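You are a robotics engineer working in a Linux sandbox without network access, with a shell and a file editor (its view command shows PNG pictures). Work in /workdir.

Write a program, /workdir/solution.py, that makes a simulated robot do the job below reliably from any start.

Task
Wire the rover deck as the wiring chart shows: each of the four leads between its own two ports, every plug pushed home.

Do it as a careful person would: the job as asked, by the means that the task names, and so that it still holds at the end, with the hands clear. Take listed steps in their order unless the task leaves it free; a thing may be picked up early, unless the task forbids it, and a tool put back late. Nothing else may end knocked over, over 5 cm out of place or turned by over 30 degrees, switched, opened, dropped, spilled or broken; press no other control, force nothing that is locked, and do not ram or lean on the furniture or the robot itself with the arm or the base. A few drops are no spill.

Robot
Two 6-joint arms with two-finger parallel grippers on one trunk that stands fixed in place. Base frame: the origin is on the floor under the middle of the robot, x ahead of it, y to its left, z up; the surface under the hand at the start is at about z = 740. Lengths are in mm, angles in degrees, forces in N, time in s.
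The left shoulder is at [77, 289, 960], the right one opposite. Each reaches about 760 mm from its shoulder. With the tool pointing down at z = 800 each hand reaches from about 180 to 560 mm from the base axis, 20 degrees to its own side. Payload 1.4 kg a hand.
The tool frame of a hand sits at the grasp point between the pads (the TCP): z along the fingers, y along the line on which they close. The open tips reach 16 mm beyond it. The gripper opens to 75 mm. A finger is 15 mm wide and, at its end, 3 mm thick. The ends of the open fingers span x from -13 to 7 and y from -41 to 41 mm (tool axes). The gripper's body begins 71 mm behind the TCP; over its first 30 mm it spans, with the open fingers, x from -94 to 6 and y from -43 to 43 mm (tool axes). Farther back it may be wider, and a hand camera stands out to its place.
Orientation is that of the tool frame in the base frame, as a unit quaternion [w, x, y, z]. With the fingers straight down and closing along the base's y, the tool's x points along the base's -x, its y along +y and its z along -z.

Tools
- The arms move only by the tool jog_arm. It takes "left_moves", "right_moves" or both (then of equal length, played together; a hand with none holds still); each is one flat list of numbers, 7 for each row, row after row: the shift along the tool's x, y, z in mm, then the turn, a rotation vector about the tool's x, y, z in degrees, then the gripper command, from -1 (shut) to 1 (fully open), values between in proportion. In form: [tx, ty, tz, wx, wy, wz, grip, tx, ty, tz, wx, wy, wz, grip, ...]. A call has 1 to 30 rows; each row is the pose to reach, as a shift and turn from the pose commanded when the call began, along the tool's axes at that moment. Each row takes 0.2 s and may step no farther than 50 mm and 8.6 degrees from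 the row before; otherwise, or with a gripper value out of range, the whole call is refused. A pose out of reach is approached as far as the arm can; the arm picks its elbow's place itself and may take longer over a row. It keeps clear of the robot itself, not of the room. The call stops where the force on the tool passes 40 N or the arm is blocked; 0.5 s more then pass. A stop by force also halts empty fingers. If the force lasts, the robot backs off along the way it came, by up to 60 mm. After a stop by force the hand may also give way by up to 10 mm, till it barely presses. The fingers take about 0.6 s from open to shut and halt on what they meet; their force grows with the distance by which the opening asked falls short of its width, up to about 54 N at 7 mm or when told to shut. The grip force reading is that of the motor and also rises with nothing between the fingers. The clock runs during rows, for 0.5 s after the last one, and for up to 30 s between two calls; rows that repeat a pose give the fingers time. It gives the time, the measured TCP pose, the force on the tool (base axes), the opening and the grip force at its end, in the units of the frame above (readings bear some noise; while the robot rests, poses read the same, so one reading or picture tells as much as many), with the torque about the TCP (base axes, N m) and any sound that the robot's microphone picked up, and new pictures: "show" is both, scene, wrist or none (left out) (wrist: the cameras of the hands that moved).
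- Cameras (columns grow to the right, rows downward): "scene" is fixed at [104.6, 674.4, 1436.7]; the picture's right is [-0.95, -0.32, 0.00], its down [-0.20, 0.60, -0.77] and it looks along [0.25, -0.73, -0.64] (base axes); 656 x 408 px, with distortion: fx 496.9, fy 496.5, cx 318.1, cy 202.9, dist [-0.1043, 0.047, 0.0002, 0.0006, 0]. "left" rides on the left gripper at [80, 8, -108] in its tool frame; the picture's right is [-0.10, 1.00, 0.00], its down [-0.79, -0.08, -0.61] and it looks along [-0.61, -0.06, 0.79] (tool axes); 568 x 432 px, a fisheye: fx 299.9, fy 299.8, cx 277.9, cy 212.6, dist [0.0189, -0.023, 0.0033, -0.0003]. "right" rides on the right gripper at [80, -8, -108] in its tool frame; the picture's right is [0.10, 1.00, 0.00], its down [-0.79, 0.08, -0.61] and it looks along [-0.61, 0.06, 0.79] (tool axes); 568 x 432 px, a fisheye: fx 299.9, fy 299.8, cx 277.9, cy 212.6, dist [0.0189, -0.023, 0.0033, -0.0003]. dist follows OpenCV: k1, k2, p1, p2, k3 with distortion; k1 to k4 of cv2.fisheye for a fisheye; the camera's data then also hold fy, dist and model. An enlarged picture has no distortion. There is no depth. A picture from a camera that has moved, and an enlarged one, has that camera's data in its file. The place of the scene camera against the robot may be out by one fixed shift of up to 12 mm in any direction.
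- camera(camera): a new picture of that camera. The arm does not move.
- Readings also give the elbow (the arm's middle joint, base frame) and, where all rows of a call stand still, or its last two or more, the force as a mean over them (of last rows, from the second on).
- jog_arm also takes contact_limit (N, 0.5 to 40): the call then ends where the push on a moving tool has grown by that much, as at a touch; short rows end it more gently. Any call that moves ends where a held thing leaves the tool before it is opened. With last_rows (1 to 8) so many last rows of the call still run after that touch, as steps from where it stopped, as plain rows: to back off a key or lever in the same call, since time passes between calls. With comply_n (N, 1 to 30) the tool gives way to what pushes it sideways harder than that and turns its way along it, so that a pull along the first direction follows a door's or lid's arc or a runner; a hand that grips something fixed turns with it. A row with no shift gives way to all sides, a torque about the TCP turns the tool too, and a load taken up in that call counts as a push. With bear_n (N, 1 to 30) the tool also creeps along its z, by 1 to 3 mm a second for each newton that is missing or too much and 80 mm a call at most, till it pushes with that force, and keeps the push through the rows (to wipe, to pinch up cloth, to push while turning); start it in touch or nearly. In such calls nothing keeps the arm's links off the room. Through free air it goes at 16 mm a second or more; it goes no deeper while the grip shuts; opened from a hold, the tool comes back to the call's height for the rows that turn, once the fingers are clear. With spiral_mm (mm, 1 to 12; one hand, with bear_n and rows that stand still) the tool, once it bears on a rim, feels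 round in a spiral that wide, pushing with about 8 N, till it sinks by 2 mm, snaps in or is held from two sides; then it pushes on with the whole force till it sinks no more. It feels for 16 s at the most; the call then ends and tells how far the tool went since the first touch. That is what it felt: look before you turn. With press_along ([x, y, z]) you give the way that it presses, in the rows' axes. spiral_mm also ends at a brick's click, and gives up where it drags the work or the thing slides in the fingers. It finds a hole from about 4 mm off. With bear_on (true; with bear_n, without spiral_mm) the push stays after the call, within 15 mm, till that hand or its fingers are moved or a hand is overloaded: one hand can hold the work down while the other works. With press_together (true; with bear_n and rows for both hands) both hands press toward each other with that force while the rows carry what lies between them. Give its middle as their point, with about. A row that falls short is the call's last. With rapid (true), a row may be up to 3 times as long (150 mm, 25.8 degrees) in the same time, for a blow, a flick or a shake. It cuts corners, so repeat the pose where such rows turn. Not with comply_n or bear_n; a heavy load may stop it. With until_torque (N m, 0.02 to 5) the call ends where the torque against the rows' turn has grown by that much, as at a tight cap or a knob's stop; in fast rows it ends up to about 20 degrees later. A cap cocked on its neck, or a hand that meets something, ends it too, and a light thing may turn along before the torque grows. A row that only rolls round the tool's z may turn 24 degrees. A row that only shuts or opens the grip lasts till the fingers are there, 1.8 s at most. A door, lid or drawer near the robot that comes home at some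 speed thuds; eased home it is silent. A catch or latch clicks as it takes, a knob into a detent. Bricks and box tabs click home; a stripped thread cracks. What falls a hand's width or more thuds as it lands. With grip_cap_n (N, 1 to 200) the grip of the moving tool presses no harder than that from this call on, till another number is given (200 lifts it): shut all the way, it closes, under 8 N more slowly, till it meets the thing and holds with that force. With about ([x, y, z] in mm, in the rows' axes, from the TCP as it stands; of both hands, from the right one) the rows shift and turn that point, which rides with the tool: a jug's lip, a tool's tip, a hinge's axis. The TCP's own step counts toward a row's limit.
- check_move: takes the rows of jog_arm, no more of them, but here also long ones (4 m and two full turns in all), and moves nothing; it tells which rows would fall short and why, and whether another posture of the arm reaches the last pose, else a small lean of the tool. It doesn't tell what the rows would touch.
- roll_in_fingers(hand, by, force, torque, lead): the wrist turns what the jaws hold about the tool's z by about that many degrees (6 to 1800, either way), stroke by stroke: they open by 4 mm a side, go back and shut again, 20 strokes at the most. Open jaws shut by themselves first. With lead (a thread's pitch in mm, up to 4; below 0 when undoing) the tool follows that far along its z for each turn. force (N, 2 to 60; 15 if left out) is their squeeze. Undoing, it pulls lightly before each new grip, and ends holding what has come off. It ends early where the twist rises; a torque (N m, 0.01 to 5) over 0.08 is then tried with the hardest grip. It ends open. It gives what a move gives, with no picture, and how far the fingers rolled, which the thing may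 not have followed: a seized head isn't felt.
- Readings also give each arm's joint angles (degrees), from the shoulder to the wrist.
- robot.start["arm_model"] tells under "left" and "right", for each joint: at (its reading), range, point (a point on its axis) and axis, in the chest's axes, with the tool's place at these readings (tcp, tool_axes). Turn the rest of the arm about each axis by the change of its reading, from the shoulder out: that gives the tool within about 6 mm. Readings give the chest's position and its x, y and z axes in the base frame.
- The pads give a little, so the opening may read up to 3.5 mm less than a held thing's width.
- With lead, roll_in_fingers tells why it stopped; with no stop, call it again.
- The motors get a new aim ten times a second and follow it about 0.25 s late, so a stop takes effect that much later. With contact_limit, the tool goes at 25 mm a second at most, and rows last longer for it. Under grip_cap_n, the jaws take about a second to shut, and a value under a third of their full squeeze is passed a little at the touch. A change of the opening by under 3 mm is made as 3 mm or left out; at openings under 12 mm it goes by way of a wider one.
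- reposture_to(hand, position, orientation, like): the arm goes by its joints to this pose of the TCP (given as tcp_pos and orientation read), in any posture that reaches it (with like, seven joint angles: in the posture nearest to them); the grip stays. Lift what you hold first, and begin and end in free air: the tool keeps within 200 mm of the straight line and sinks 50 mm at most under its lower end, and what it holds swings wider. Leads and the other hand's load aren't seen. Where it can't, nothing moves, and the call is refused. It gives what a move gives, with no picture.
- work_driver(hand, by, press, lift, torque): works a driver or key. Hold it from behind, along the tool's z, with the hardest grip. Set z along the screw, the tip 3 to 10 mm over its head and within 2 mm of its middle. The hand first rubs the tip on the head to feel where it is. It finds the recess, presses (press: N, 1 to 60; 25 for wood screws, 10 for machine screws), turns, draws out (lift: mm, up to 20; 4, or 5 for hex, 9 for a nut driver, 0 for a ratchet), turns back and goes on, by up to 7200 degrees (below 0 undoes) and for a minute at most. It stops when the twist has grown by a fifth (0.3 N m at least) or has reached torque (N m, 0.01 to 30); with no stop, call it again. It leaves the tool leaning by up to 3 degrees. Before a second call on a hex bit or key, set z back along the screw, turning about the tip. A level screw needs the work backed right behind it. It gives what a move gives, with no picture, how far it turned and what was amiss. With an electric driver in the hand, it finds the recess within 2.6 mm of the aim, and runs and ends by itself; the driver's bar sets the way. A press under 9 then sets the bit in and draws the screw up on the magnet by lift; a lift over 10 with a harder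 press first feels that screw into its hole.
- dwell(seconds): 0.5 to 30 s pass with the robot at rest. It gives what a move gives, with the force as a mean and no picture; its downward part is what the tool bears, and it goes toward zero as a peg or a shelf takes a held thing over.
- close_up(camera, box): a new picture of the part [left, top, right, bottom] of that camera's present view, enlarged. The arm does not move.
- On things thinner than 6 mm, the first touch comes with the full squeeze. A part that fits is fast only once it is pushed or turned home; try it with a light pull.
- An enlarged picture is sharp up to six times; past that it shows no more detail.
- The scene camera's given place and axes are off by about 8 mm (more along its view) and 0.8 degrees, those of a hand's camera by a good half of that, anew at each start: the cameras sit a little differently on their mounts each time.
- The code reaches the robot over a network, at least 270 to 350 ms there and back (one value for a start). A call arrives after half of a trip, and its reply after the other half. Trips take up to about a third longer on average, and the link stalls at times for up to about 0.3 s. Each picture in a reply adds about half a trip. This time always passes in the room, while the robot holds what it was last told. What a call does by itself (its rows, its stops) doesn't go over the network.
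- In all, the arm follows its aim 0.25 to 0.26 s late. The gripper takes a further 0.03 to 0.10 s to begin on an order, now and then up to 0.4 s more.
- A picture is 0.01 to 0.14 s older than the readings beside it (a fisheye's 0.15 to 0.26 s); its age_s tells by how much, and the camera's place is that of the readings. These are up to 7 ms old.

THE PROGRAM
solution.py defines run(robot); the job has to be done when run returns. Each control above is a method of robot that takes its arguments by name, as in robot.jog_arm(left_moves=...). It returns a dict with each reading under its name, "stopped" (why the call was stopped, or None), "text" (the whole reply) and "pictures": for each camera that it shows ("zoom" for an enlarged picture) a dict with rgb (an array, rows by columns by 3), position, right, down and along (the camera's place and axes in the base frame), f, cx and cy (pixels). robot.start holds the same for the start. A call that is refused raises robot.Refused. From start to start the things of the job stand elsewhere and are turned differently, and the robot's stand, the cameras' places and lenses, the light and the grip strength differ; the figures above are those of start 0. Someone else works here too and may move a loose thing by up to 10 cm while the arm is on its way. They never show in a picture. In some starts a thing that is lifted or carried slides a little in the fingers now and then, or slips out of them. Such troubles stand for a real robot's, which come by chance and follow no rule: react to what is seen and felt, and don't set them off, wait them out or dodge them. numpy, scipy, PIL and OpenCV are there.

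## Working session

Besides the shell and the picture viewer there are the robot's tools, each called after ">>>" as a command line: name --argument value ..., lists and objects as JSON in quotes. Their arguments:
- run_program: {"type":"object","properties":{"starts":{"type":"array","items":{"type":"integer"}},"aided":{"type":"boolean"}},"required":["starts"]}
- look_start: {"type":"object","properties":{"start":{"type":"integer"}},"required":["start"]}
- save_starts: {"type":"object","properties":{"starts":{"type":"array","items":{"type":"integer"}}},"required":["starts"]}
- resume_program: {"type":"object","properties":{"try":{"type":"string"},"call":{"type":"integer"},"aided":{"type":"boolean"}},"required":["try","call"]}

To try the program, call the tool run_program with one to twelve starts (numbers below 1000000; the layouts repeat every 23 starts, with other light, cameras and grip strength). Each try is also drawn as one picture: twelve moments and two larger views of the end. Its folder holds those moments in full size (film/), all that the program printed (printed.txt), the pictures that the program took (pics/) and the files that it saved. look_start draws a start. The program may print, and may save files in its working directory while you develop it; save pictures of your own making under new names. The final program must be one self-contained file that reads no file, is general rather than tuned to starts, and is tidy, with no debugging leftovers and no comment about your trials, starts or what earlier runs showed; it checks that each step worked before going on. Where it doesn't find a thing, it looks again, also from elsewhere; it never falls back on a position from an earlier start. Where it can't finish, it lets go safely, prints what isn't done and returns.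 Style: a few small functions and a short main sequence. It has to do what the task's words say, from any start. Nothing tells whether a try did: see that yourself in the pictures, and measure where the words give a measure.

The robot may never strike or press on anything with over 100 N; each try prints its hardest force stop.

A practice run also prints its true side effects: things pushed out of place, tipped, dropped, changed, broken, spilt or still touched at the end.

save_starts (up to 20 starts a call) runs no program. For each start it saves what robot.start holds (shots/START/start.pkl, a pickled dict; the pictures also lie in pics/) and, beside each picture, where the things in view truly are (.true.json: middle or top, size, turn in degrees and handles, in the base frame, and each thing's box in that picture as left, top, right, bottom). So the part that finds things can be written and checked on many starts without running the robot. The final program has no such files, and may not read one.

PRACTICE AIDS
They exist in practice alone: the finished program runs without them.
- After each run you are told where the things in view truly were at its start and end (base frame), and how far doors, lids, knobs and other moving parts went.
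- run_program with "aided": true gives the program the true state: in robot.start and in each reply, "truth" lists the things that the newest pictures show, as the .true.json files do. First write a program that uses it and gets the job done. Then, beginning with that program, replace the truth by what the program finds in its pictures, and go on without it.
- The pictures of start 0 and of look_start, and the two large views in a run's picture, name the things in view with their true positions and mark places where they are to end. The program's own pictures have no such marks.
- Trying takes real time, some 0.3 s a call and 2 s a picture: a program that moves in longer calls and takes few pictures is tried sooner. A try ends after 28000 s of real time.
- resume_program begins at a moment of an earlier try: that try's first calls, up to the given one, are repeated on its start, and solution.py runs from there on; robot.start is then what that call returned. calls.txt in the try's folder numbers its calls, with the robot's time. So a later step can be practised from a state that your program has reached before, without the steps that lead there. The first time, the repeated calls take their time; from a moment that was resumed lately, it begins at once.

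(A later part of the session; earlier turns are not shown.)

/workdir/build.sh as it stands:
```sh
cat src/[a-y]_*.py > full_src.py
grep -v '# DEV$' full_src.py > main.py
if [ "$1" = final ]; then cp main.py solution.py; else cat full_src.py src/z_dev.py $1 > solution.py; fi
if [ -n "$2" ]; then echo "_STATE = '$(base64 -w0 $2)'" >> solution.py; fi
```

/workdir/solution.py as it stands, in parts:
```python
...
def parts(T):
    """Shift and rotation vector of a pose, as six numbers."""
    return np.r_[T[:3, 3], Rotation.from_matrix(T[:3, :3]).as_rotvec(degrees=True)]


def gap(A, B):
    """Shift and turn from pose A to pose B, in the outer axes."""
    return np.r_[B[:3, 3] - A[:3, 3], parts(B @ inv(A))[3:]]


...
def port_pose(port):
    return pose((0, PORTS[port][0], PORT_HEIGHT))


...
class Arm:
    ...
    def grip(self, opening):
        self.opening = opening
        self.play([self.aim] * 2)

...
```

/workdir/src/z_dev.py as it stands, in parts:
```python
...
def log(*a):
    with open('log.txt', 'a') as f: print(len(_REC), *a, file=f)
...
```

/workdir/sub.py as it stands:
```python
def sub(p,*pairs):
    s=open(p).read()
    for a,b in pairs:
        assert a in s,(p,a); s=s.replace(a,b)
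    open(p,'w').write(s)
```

```bash
cd /workdir && sed -n 880,1343p solution.py
```

```text
    """Whether the fingers and the camera keep off the deck and off the plugs in it."""
    fingers = [(-front * (10 + 1.07 * up), side * (opening / 2 + thick * (3 + 0.3 * up)), -up)
               for up in range(0, 88, 2) for front in (0, 0.5, 1) for side in (1, -1) for thick in (0, 1)]
    box = np.array(list(product((-1, -0.5, 0, 0.5, 1), repeat=3)))
    body, camera = box * [50, 43, 15] + [-50, 0, -102], box * [24, 31, 24] + [74, 0, -124]
    x, y, z = apply(hand, np.vstack([fingers, body, camera])).T
    hits = [(x > front - margin) & (np.abs(y - middle) < half + margin) & (z < top + margin)
            for front, middle, half, top in BLOCKS]
    hits += [(x > -45 - margin) & (np.abs(y - PORTS[port][0]) < 9 + margin) & (np.abs(z - PORT_HEIGHT) < 7 + margin)
             for port in wired]
    return not np.any(hits)


def can_push(grip, port, wired, margin):
    hand = port_pose(port) @ inv(grip.held)
    return is_clear(hand, PLUGS[grip.colour][0], set(wired) - {port}, margin) and in_reach(grip.arm, hand)


class Grip:
    """A way to take a plug, with the fingertips back mm behind its front. hand is in the plug's frame.

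    The hand may lean and stand askew to keep off the deck: the plug comes straight as the fingers close.
    """

    def __init__(self, arm, colour, tilt, back=21, spare=18, lean=0, skew=0, backward=False):
        width, height, _ = PLUGS[colour]
        self.arm, self.colour, self.back, self.best_fit = arm, colour, back, 0.5
        self.opening = width + max(spare, 8 + 0.42 * abs(skew))
        pads = pose((7 - back, 0, 1 - height / 2 + width * abs(lean) / 115))
        straight = hand_pose((7 if backward else -7, 0, 0), 180 * backward, tilt)
        self.hand = pads @ pose(turn=(0, 0, skew)) @ pose(turn=(lean, 0, 0)) @ straight
        self.held = inv(pads @ straight)

    def is_free(self, hand, wired):
        return all(is_clear(raised(hand, z), self.opening, wired, 3) for z in (0, 15, 30)) and in_reach(self.arm, hand)

    def covers(self, plug, points):
        """How many of the points lie between the open fingers."""
        x, y, _ = apply(inv(plug), points).T
        return np.sum((np.abs(x + self.back - 6) < 9) & (np.abs(y) < self.opening / 2 + 2))


def ways_in(arms, colour, port, wired, roll=0):
    """(cost, grip) of the grips that can push a plug into this port, the best first."""
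    ways = []
    for tilt, back, (far, arm) in product((33, 38, 29, 24), (21, 25), enumerate(nearest_first(arms, PORTS[port][0]))):
        if can_push(Grip(arm, colour, tilt, back), port, wired, 2.5):
            ways += [(abs(tilt - 33) / 2 + far + back - 21 + (18 - spare) / 4 + abs(lean) / 3 + abs(skew) / 4,
                      Grip(arm, colour, tilt, back, spare, roll + lean, skew))
                     for spare, lean, skew in product((18, 10), (0, -10, 10), range(-24, 25, 12))]
    return sorted(ways, key=lambda way: way[0])


def ways_over(arms, colour, roll):
    """(cost, grip) of the grips that only move a plug."""
    ways = product(arms, (20, 33, 0), (19, 9, 30), (False, True), range(-30, 31, 10))
    return [(25 + abs(tilt - 20) / 10 + abs(back - 19) / 3 + abs(lean - roll) / 2 + 8 * backward,
             Grip(arm, colour, tilt, back, 11, lean, 0, backward)) for arm, tilt, back, backward, lean in ways]


def free_spots(colour, plug, others, wired, clutter):
    """Poses for a plug on the table, the best first: near, clear of leads, and of its other end as that is dragged."""
    here, spots = apply(plug, MIDDLE), []
    anchors = [apply(port_pose(port), (-37, 0, 0)) for port in LEADS[colour] if port in wired]
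    clutter = clutter[norm(clutter - here, axis=1) > 20]
    for x, y, heading in product(range(-190, -70, 20), range(-250, 251, 25), range(-75, 76, 25)):
        shift = np.array([x, y, here[2]]) - here
        if 40 < norm(shift) < 260:
            spot, ahead = lying(colour, (x, y), heading), plug[:3, 0] * (plug[:3, 0] @ shift)
            dragged = [apply(other, MIDDLE) + move for other in others for move in (shift, shift / 2, ahead, ahead / 2)]
            things = np.vstack([clutter, *dragged])
            room = min(norm(things - apply(spot, (along, 0, 0)), axis=1).min(initial=99) for along in (5, -18))
            taut = max([norm(apply(spot, (-37, 0, 0)) - anchor) - 230 for anchor in anchors] + [0])
            over_edge = max([EDGE + 25 - point[0] for point in dragged] + [0])
            turn = norm(gap(level(plug), spot)[3:])
            spots.append((norm(shift) + 15 * max(0, 25 - room) + 5 * (taut + over_edge) + turn, spot))
    return [spot for _, spot in sorted(spots, key=lambda s: s[0])]


def choose_grip(arms, colour, plug, port, wired, cover, spots, failed):
    """(cost, grip, port, spot). No port if the grip only gets the plug to the spot, a better place to take it from."""
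    def cost(price, grip, goal):
        repeats = sum((other.arm, other.back) == (grip.arm, grip.back) for other in failed if other)
        covered = grip.covers(level(plug), cover)
        return price + 1.5 * covered + 200 * bool(goal and covered > 30) + 3 * repeats ** 3, grip, goal

    sideways = on_its_side(colour, plug)
    options = [cost(*way, port) for way in ways_in(arms, colour, port, wired, roll_of(plug)) if not sideways]
    options += [cost(*way, None) for way in ways_over(arms, colour, roll_of(plug))]
    best = [grip for _, grip in ways_in(arms, colour, port, wired)[:4]]
    spots = list(islice((spot for spot in spots if any(grip.is_free(spot @ grip.hand, wired) for grip in best)), 40))
    for price, grip, goal in sorted(options, key=lambda option: option[0]):
        hand = level(plug) @ grip.hand
        if price < 80 and grip.is_free(hand, wired) and take_turn(arms, grip.arm).clears_trunk(hand):
            for spot, roll in product(spots + [level(plug)] * bool(goal), (52, -52) if sideways else (0,)):
                spot = raised(spot, 5 * sideways) @ pose(turn=(roll, 0, 0))
                if grip.is_free(spot @ inv(grip.held), wired) and grip.arm.clears_trunk(spot @ inv(grip.held)):
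                    return price, grip, goal, spot
    raise Trouble(f"no hand gets at the {colour} plug")


# ---------------------------------------------------------------- fetching a plug by its cord

def follow(view, colour, plug):
    """Poses along a plug's cord, 5 mm apart and facing the plug, as if all of it lay on the table."""
    eye, tail = view.camera[:3, 3], apply(plug, (-BODY - 9, 0, 0))
    path = [pose(tail + (tail - eye) * (tail[2] - CORD / 2) / (eye - tail)[2], (0, 0, heading_of(plug)))]
    strip, lost = grid((-8, 0, 0), (1, 0, 0), (0, 1, 0), 14, 5).reshape(-1, 3), 0
    while lost < 6 and len(path) < 100 and path[-1][0, 3] > EDGE + 5:
        steps = np.array(list(product((-1.5, 0, 1.5) if len(path) > 1 else range(-8, 9, 2), range(-40, 41, 5))))
        ways = [path[-1] @ pose((0, side, 0), (0, 0, turn)) for side, turn in steps]
        shares = coloured(view.colours(np.array([apply(way, strip) for way in ways])), colour, 0.28).mean(1)
        best = np.argmax(shares - np.abs(steps) @ [0.03, 0.005])
        path.append(ways[best] @ pose((-5, 0, 0)))
        lost = 0 if shares[best] > 0.3 else lost + 1
    return path[:len(path) - lost]


def pulls(view, colour, plug, tried):
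    """(cost, poses) of the ways to pull a point of the cord so that the loose plug comes into the open.

    plug is that one or, where it isn't seen, the lead's wired one. What hangs over the edge is hoisted.
    """
    path, unseen = follow(view, colour, plug), plug[2, 3] > PORT_HEIGHT - 5
    hanging = unseen and path[-1][0, 3] < EDGE + 40
    if unseen:
        path = [T @ pose(turn=(0, 0, 180)) for T in path[::-1]][0 if hanging else 7:]
    around, side = grid((0, 0, 0), (1, 0, 0), (0, 1, 0), 36, 34), np.sign(plug[1, 3])
    for i, hold in enumerate(path[3:45]):
        if EDGE + 18 < hold[0, 3] < -12:
            crowd = len(other_leads(view, colour, apply(hold, around), np.abs(around[..., 1]) < 6))
            if hanging:
                way = [pose((-80, (hold[1, 3] + plug[1, 3]) / 2, 170), (0, 0, 180)),
                       pose((-110, plug[1, 3] + 110 * side, 8), (0, 0, 180 + 30 * side))]
            else:
                way = [pose(hold[:3, 3] - apply(path[0], (16, 0, -5))) @ hold]
                way[0][0, 3] = np.clip(way[0][0, 3], EDGE + 25, -110)
            yield 5 * i + crowd + max(0, hold[0, 3] + 85) + 50 * len(tried_on(hold, tried)), [hold, *way]


def tug(arms, colour, plug, wired, tried):
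    """Draws a plug that no hand gets at into the open, by a free stretch of its cord."""
    view = go_over(arms, apply(plug, (-200 if plug[2, 3] > PORT_HEIGHT - 5 else -100, 0, 0)), 130).look()
    ways = [way for _, way in sorted(pulls(view, colour, plug, tried), key=lambda pull: pull[0])]
    for way, tilt, arm, turn in product(ways, (0, 15), nearest_first(arms, plug[1, 3]), (0, 180)):
        hands = [T @ hand_pose((0, 0, -CORD / 2), turn, tilt) for T in way]
        if all(is_clear(hand, 24, wired, 3) and in_reach(arm, hand, 30) for hand in hands):
            if all(take_turn(arms, arm).clears_trunk(hand) for hand in hands):
                break
    else:
        raise Trouble(f"no hand gets at the {colour} lead")
    tried.append((way[0], None))
    arm.opening = 24
    travel(arm, raised(hands[0], 40), 90)
    try:
        arm.approach(*[raised(hands[0], height) for height in (30, 10, -6)], pace=4)
        arm.grip(0)
        if not 0.5 < arm.width < 12:
            raise Trouble(f"the fingers missed the {colour} cord")
        arm.go(*hands[1:], pace=15)
    finally:
        arm.grip(24)
        arm.go(raised(arm.hand, 50))


# ---------------------------------------------------------------- handling a plug

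CARRY = 62                      # height of the fingertips on the way
# Newtons aimed at, row by row. The harder pushes end in a stop, whose recoil may draw the plug back.
GENTLE, FIRM = (8, 13, 18, 18, 18, 13, 8, 3, 0), (7, 14, 20, 30, 20, 14, 7, 3, 0)
PUSHES = [FIRM] + [(6, 12, 18, 34, top, top, 34, 18, 6, 0) for top in (34, 42, 48, 53, 53)]


def close_on(grip, least, most):
    grip.arm.grip(0)
    grip.arm.snapped = False
    if not least < grip.arm.width < most:
        raise Trouble(f"the fingers did not close on the {grip.colour} plug alone")


def pick(grip, plug, exact):
    """Takes a plug off the table; if exact, flat by its sides."""
    arm, width = grip.arm, PLUGS[grip.colour][1 if on_its_side(grip.colour, plug) else 0]
    arm.opening = grip.opening
    travel(arm, raised(level(plug) @ grip.hand, 38), 90)
    plug = sight_again(arm.zoom(apply(plug, MIDDLE), 69), grip.colour, plug, 14)
    arm.approach(*[raised(level(plug) @ grip.hand, height) for height in (30, 18, 12)])
    with suppress(Trouble):     # from so near, glare can hide its colour
        plug = sight_again(arm.zoom(apply(plug, MIDDLE), 61), grip.colour, plug, 6)
    arm.approach(*[raised(level(plug) @ grip.hand, height) for height in (17, 7, -0.7)], pace=4)
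    if gap(level(plug) @ grip.hand, arm.hand)[2] > 8 and arm.force[2] > 12:
        raise Trouble(f"something keeps the fingers from the {grip.colour} plug")
    close_on(grip, width - 2, width + (0.3 if exact else 1.8 + abs(roll_of(plug)) / 7))


def lift(arm, crossing):
    """Lifts the hand, and away from the leads that cross its plug so that they slide off."""
    away = (arm.hand[:3, 3] - crossing.mean(0)) * [1, 1, 0] if len(crossing) > 10 else np.zeros(3)
    goals = [pose(far * away / max(norm(away), 1)) @ raised(arm.hand, CARRY - 15) for far in (70, 45, 20, 0)]
    arm.go(raised(arm.hand, 20), next((T for T in goals if T[0, 3] < -70 and in_reach(arm, T, 0)), goals[-1]))


def check_hold(grip, view):
    """Finds the plug's pose in the hand anew."""
    hand = view.camera @ inv(grip.arm.eye)
    kept = fit_plug(view, grip.colour, hand @ grip.held, np.array([0.5, 0.3, 0.3, 1, 0.7, 0.7]), (0.8, 0.5, 0.4))
    moved = fit_plug(view, grip.colour, hand @ grip.held, np.array([2, 1, 2, 2, 5, 1.5]))
    plug, share = moved if moved[1] > kept[1] + 0.1 else kept
    grip.best_fit = max(grip.best_fit, share)
    if share < grip.best_fit / 2 or grip.arm.width < PLUGS[grip.colour][0] - 3:
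        raise Trouble(f"the {grip.colour} plug has slipped")
    grip.held = inv(hand) @ plug


def let_go(grip):
    """Opens the fingers a little and draws them up and away."""
    grip.arm.grip(grip.opening)
    here = grip.arm.hand
    back = pose((-8, 0, 0)) if here[0, 3] > -50 and here[2, 3] > 20 else pose()
    grip.arm.go(back @ raised(here, 25), back @ back @ raised(here, 45))


def lay_down(grip, spot):
    hand = spot @ inv(grip.held)
    travel(grip.arm, raised(hand, 15), CARRY)
    grip.arm.approach(raised(hand, 15), raised(hand, 8), raised(hand, 1.5))


def port_view(arm, port):
    """A close-up of a port with the labels beside it."""
    y = PORTS[port][0]
    return arm.zoom((0, y - np.sign(y) * 35 * (abs(y) > 200), PORT_HEIGHT), 135)


def hover(arm, port, hand):
    """Goes over a pose of the hand at a port, and learns the arm's errors there. Gives the view."""
    for back, up in ((25, 55), (50, 60), (70, 45)):
        goal = pose((-back, 0, up)) @ hand
        travel(arm, goal, 70)
        if norm(gap(goal, arm.hand)[:3]) > 20:
            raise Trouble(f"the {arm.side} hand is held back")
        view = port_view(arm, port)
        if register(view, 9, 7):
            arm.learn(view)
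            return view
    raise Trouble(f"the labels at {port} can't be read")


def at_port(grip, port):
    """Where the held plug is seen to be from its port."""
    view = port_view(grip.arm, port)
    register(view, 5, 4)
    check_hold(grip, view)
    plug = inv(port_pose(port)) @ view.camera @ inv(grip.arm.eye) @ grip.held
    return plug


def press(arm, aims, rapid=False):
    """Plays rows that press on a plug; they may well end in a stop."""
    with suppress(Trouble):
        arm.play(aims, rapid)


def enter(grip, aim):
    """Slides the nose lightly down over the hole, wagging, then wiggles it in under a growing push."""
    arm, nose, hand = grip.arm, PLUGS[grip.colour][2], aim @ inv(grip.held)
    arm.approach(*[pose((-nose - room, 0, 2)) @ hand for room in (16, 6, 1.5)])
    ahead, home = (arm.reach(pose((5, 0, 0)) @ arm.hand) - arm.q) / 5, arm.reach(hand)
    forward, left, up = (arm.pressing(apply(grip.held, (nose, 0, 0)), way) for way in np.eye(3))
    wag, bob = np.resize([0, 1, 0, -1], 17), np.resize([1, 0, -1, 0], 17)
    arm.play([arm.aim + ahead * (1.5 + 7 * i / 16) + 0.8 * left * wag[i] for i in range(17)])
    wiggle = [2 * forward] + [4 * forward + i / 4 * (left * wag[i] + up * bob[i] / 2) for i in range(17)]
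    shove = [(home - arm.aim) * min(1, i / 3) + force * forward for i, force in enumerate(GENTLE)]
    press(arm, arm.aim + np.array(wiggle + shove))


def push(grip, forces, askew=(0, 0, 0)):
    """Pushes the held plug along the port, turning it straight from how askew it stands."""
    arm, plug = grip.arm, grip.arm.hand @ grip.held
    straight = arm.aim + arm.reach(plug @ pose(turn=-np.clip(askew, -3, 3)) @ inv(grip.held)) - arm.q
    forward = arm.pressing(grip.held[:3, 3], (1, 0, 0))
    press(arm, [straight + forward * force for force in forces], rapid=True)


def push_home(grip, port, pushes, most_out):
    """Pushes harder and harder till the plug snaps in. Tells whether its nose has stayed in the hole."""
    while not grip.arm.snapped:
        plug = at_port(grip, port)
        if plug[0, 3] < -most_out or norm(plug[1:3, 3]) > 3.5:
            return False
        if not pushes:
            break
        push(grip, pushes.pop(0), parts(plug)[3:])
    push(grip, FIRM)
    return True


def seat(grip, port, wired):
    """Lines the held plug up with the port that it is near, and pushes it in."""
    arm, nose, pushes = grip.arm, PLUGS[grip.colour][2], list(PUSHES)
    for offset in (0, 0, 0, 2, -2, 0):
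        before = grip.held
        arm.approach(*[pose((-nose - room, 0, 0)) @ port_pose(port) @ inv(before) for room in (22, 12, 6)])
        plug = at_port(grip, port)
        caught = plug[0, 3] > -nose - 1.5       # it has not come back with the hand, so the hole holds its nose
        miss = apply(plug @ inv(grip.held) @ before, (nose, 0, 0)) + [6, -offset, -0.5]
        if not can_push(grip, port, wired, -1) or inv(grip.held)[2, 3] > 0:
            raise Trouble(f"the {grip.colour} plug sits badly in the fingers")
        enter(grip, pose(-np.clip(miss, -6, 6)) @ port_pose(port))
        if push_home(grip, port, pushes, nose + 1.5 if caught else 8.3):
            return
    raise Trouble(f"the {grip.colour} plug does not enter {port}")


def plug_in(grip, port, wired):
    """Carries the held plug to its port and seats it."""
    arm = grip.arm
    check_hold(grip, arm.zoom(apply(arm.hand @ grip.held, MIDDLE), 55))
    inward = arm.hand
    inward[:3, 3] = -100, inward[1, 3] + 0.6 * (PORTS[port][0] - inward[1, 3]), CARRY + 8
    if arm.hand[0, 3] < -140 and len(free_ports(grip.colour, wired)) == 2 and in_reach(arm, inward, 0):
        arm.go(inward)      # turned out there, a loose lead would swing over the edge
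    check_hold(grip, hover(arm, port, port_pose(port) @ inv(grip.held)))
    arm.go(pose((-PLUGS[grip.colour][2] - 25, 0, 8)) @ port_pose(port) @ inv(grip.held))
    seat(grip, port, wired)


def inspect(arms, port, wired):
    """Looks down on a port, and notes in wired where the plug in it is."""
    colour, y = COLOURS[port], PORTS[port][0]
    ways = product(nearest_first(arms, y), [hand_pose((0, y, 50), 0, tilt) for tilt in (8, 20, 33)])
    arm, hand = first(((arm, hand) for arm, hand in ways if in_reach(arm, pose((-25, 0, 55)) @ hand, 20)),
                      f"no camera gets over {port}")
    arm.opening = 75
    view = hover(take_turn(arms, arm), port, hand)
    slack = np.array([3, 0.6, 0.3, 5, 4, 4])
    fits = [fit_plug(view, colour, port_pose(port) @ pose((-out, 0, 0)), slack, pivot=(out, 0, 0))
            for out in range(0, PLUGS[colour][2] + 1, 3)]
    plug, share = max(fits, key=lambda fit: fit[1])
    plug = at_height(view, plug, (0, 0, 0), PORT_HEIGHT)
    wired.pop(port, None)
    if share > 0.5:
        wired[port] = plug


@contextmanager
def handling(arms, grip, port, spot, wired):
    """Ends with letting go and a look at the port. After trouble, a plug still held is laid on the spot."""
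    arm = grip.arm
    try:
        yield
    except Trouble:
        if arm.opening == 0 and arm.width > 3 and arm.hand[2, 3] > 20:
            arm.go(pose((-25 if arm.hand[0, 3] > -70 else 0, 0, 0)) @ arm.hand)
            lay_down(grip, spot)
        raise
    finally:
        let_go(grip)
        if port:
            inspect(arms, port, wired)


def reseat(arms, port, wired, tried):
    """Takes a plug that is not quite in and presses it home, or else seats it anew."""
    plug, (_, grip) = wired[port], first(ways_in(arms, COLOURS[port], port, wired), f"no hand gets at {port}")
    arm, hand, width = take_turn(arms, grip.arm), level(plug) @ grip.hand, PLUGS[grip.colour][0]
    forces = PUSHES[min(2 * len(tried_on(plug, tried)), len(PUSHES) - 1)]
    tried.append((plug, grip))
    arm.opening = grip.opening
    hover(arm, port, hand)
    with handling(arms, grip, port, lying(grip.colour, (-100, plug[1, 3]), 0), wired):
        arm.approach(raised(hand, 30), raised(hand, 12), hand)
        close_on(grip, width - 2, width + 1.8)
        if plug[0, 3] > -3.5:
            push(grip, forces)
            push(grip, FIRM)
        else:
            seat(grip, port, wired)


def next_job(arms, colour, pairs, clutter, wired, tried):
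    """(grip, port, spot, plug, cover) for a plug of a lead, or None if no hand gets at one."""
    choices = []
    for rough, port in pairs:
        try:
            plug, cover = look_down(arms, colour, rough)
            spots = free_spots(colour, plug, [other for other, _ in pairs if other is not rough], wired, clutter)
            price, grip, port, spot = choose_grip(arms, colour, plug, port, wired, cover, spots, tried_on(plug, tried))
        except Trouble:
            tried.append((rough, None))
            continue
        choices.append((price, grip, port, spot, plug, cover))
        if price < 20 or len(cover) < 20:
            break
    return min(choices, key=lambda choice: choice[0])[1:] if choices else None


def wire_next(arms, colour, wired, tried):
    """Puts a plug of a lead into its port, or first moves it to a better place."""
    plugs, clutter = find_plugs(arms, colour, wired)
    pairs = pair_up(plugs, free_ports(colour, wired), tried)
    ends = [plug for plug, _ in pairs] + [wired[port] for port in LEADS[colour] if port in wired]
    if not ends:
        raise Trouble(f"no {colour} plug is to be seen")
    job = next_job(arms, colour, pairs, clutter, wired, tried)
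    if job is None:
        return tug(arms, colour, ends[0], wired, tried)
    grip, port, spot, plug, cover = job
    arm = take_turn(arms, grip.arm)
    tried.append((plug, grip))
    with handling(arms, grip, port, spot, wired):
        pick(grip, plug, exact=bool(port))
        if port:
            lift(arm, cover[np.abs(apply(inv(level(plug)), cover)[:, 1]) < 9])
            plug_in(grip, port, wired)
        else:
            lay_down(grip, spot)


def not_home(wired, tried):
    """The ports whose plugs stand out. A little more is allowed of one that was pressed again."""
    return [port for port, plug in wired.items() if plug[0, 3] < -0.8 - 0.25 * min(3, len(tried_on(plug, tried)))]


def wire_all(arms, wired, tried):
    """Works till a last look along the deck shows every plug home. A port that holds things up is put off."""
    turns = dict.fromkeys(ORDER, 0)
    for _ in range(40):
        try:
            if not_home(wired, tried):
                reseat(arms, not_home(wired, tried)[0], wired, tried)
            elif len(wired) < len(COLOURS):
                port = min((port for port in ORDER if port not in wired), key=lambda port: turns[port] // 4)
                turns[port] += 1
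                if turns[port] > 1:     # the last go at this lead may have changed what is in its ports
                    for end in LEADS[COLOURS[port]]:
                        inspect(arms, end, wired)
                if port not in wired:
                    wire_next(arms, COLOURS[port], wired, tried)
            else:
                for port in sorted(COLOURS, key=lambda port: PORTS[port][0]):
                    inspect(arms, port, wired)
                if len(wired) == len(COLOURS) and not not_home(wired, tried):
                    return
        except Trouble as trouble:
            print("Trying again:", trouble)


def run(robot):
    arms, wired, tried = [Arm(robot, side) for side in ("left", "right")], {}, []
    try:
        for arm in arms:
            park(arm)
        for arm in arms:
            get_bearings(arm)
        wire_all(arms, wired, tried)
    except Trouble as trouble:
        print("Giving up:", trouble)
    for arm in arms:
        with suppress(Trouble):
            park(arm)
    for port in COLOURS:
        if port not in wired or port in not_home(wired, tried):
            print(f"Not done: no {COLOURS[port]} plug is home in {port}.")
```

```bash
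cd /workdir && ls runs/041_start127 | head; grep -n -A14 "REPLY" runs/041_start127/log.txt | head -60; grep -n "halted" runs/041_start127/log.txt
```

```text
calls.txt
cp_0.pkl
cp_1.pkl
cp_2.pkl
cp_3.pkl
cp_4.pkl
cp_5.pkl
cp_6.pkl
cp_7.pkl
cp_8.pkl
16:68 REPLY None ['heard: snap']
17-69 push snap
18-70 push snap
19-74 reg 16
20-74 inspect BATTERY: 12 V OUT 0.99 [-0.28  0.07  0.    0.68  3.29  0.01]
21-74 CHECKPOINT 1
22:80 REPLY None ['right hand would fall short: row 1 (row 1: joint 4 at its end (1 is at the shoulder); short by 8.0 mm and 1.0 degrees; another posture of the arm reaches the last pose)']
23-84 cover 0 0 0.0
24-84 JOB yellow SCANNER: NET [-162.05  -48.52    0.23   98.42] right 21 34 [  0. 147.   0.] None
25-87 pick [-160.12  -48.26    6.     -0.34   -0.47   98.17] hand [-3.5  -2.16 39.05]
26-89 pick [-159.53  -48.04    5.59   -0.42   -0.62   98.12] hand [-1.81 -0.21 12.6 ]
27-90 down [-0.61 -0.31  0.44] [-1.  -1.   5.2]
28-91 width 15.1
29-93 held 0.82 [-20.83   0.01  -5.61  -0.02 146.61   0.19] 15.1
30-97 reg 14
31-97 held 0.91 [-20.84   0.12  -5.57   0.44 146.61   0.33] 15.1
32-100 reg 9
33-100 held 0.89 [-20.79   0.12  -5.57   0.45 146.76   0.29] 15.1
34-100 at [-20.08  -0.83   0.53  -0.02  -0.17   0.15] model [-19.78   0.61  -0.12]
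35:103 REPLY None ['heard: snap']
36-104 push snap
37-105 push snap
38-109 reg 13
39-109 inspect SCANNER: NET 1.00 [-0.01  0.18  0.    1.1   4.69  0.23]
40-109 CHECKPOINT 2
41-119 cover 0 0 40.0
42-119 JOB blue over [-19.06 156.83  -0.06 -82.38] left 19 28 [  7.33 155.05  41.55] [-86.38  86.48   0.   -75.  ]
43-122 pick [-19.63 158.56   6.31  -0.73  -1.44 -81.94] hand [-1.37 -1.43 41.05]
44-124 pick [-19.77 156.3    7.43  -0.61  -1.44 -82.25] hand [-0.01  2.   11.24]
45-125 down [-0.96  0.15  4.68] [-3.9  1.4  7.5]
46:126 REPLY stopped in row 1 (left hand): the force on the tool passed its limit at 40 N (the readings are from after the stop); the commanded pose is now the measured one []
47-128 TROUBLE the left arm halted: stopped in row 1 (left hand): the force on the tool passed its limit at 40 N (the readings are from after the stop); the commanded pose is now the measured one
48-128 CHECKPOINT 3
49-131 reg 21
50-131 inspect CAMERA: DATA 0.18 [-1.38  0.45  0.   -4.48  1.   -3.22]
51-135 reg 29
52-135 inspect COMPUTER: USB B 0.00 [0. 0. 0. 0. 0. 0.]
53:141 REPLY None ['left hand would fall short: row 1 (row 1: joint 4 at its end (1 is at the shoulder); short by 10.0 mm and 2.0 degrees; another posture of the arm reaches the last pose)']
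54-143 TROUBLE (skip) no hand gets at the blue plug
55-148 cover 0 0 1.0
56-148 JOB blue COMPUTER: USB B [-63.71 149.58   0.4  -82.34] left 21 35 [  0. 147.   0.] None
57-150 pick [-64.77 149.05   6.59  -0.65  -1.07 -81.81] hand [ 0.14 -0.09 40.47]
58-152 pick [-64.43 149.83   7.93   0.87  -0.44 -82.03] hand [-1.46 -0.1  11.2 ]
59-153 down [-0.25  0.3   0.96] [-0.8 -0.3  3.9]
60-154 width 16.2
61-156 held 0.75 [-20.55  -0.08  -4.26  -0.81 146.78  -0.21] 16.2
62-159 reg 29
63-159 held 0.82 [-20.56   0.05  -4.14  -0.74 146.71   0.28] 16.1
64-162 reg 20
65-162 held 0.78 [-20.6    0.03  -4.22  -1.11 147.32  -0.04] 16.1
66-162 at [-16.07  -0.61   1.18   0.17  -0.95  -0.45] model [-15.58   0.94   1.38]
67-165 push 
--
71:167 REPLY None ['heard: snap']
72-167 push snap
73-168 push snap
74-173 reg 27
75-173 inspect COMPUTER: USB B 1.00 [ 0.17 -0.27  0.    0.07 -0.87  0.35]
76-173 CHECKPOINT 4
77-176 reg 20
47:128 TROUBLE the left arm halted: stopped in row 1 (left hand): the force on the tool passed its limit at 40 N (the readings are from after the stop); the commanded pose is now the measured one
```

```bash
cd /workdir && grep -n -B6 -A3 "    return plug$" src/*.py | grep -A9 "def at_port" ; grep -n -A8 "def at_port" src/*.py
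```

```text
src/g_work.py:90:def at_port(grip, port):
src/g_work.py-91-    """Where the held plug is seen to be from its port."""
src/g_work.py-92-    view = port_view(grip.arm, port)
src/g_work.py-93-    register(view, 5, 4)
src/g_work.py-94-    check_hold(grip, view)
src/g_work.py-95-    plug = inv(port_pose(port)) @ view.camera @ inv(grip.arm.eye) @ grip.held
src/g_work.py-96-    log('at', parts(plug), 'model', gap(port_pose(port), grip.arm.hand @ grip.held)[:3])  # DEV
src/g_work.py-97-    return plug
src/g_work.py-98-
```

```bash
cd /workdir && cp -r src old_src_041 && python3 - <<'E'
from sub import sub
sub('src/g_work.py', ("""    plug = inv(port_pose(port)) @ view.camera @ inv(grip.arm.eye) @ grip.held
    log('at', parts(plug), 'model', gap(port_pose(port), grip.arm.hand @ grip.held)[:3])  # DEV
    return plug
""", """    plug = inv(port_pose(port)) @ view.camera @ inv(grip.arm.eye) @ grip.held  # DEV
    log('at', parts(plug), 'model', gap(port_pose(port), grip.arm.hand @ grip.held)[:3])  # DEV
    return inv(port_pose(port)) @ view.camera @ inv(grip.arm.eye) @ grip.held
"""))
E
sh build.sh final && python3 -m py_compile solution.py && grep -n -A7 "def at_port" solution.py; grep -n "open(\|pickle\|log(\|DEV\|truth" solution.py; awk 'length>120' solution.py | wc -l; python3 -m pyflakes solution.py 2>&1 | head; md5sum solution.py
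```

```text
1128:def at_port(grip, port):
1129-    """Where the held plug is seen to be from its port."""
1130-    view = port_view(grip.arm, port)
1131-    register(view, 5, 4)
1132-    check_hold(grip, view)
1133-    return inv(port_pose(port)) @ view.camera @ inv(grip.arm.eye) @ grip.held
1134-
1135-
0
python3.13: No module named pyflakes
3e0c9587e565028bdf4d0b8d460301c7  solution.py
```

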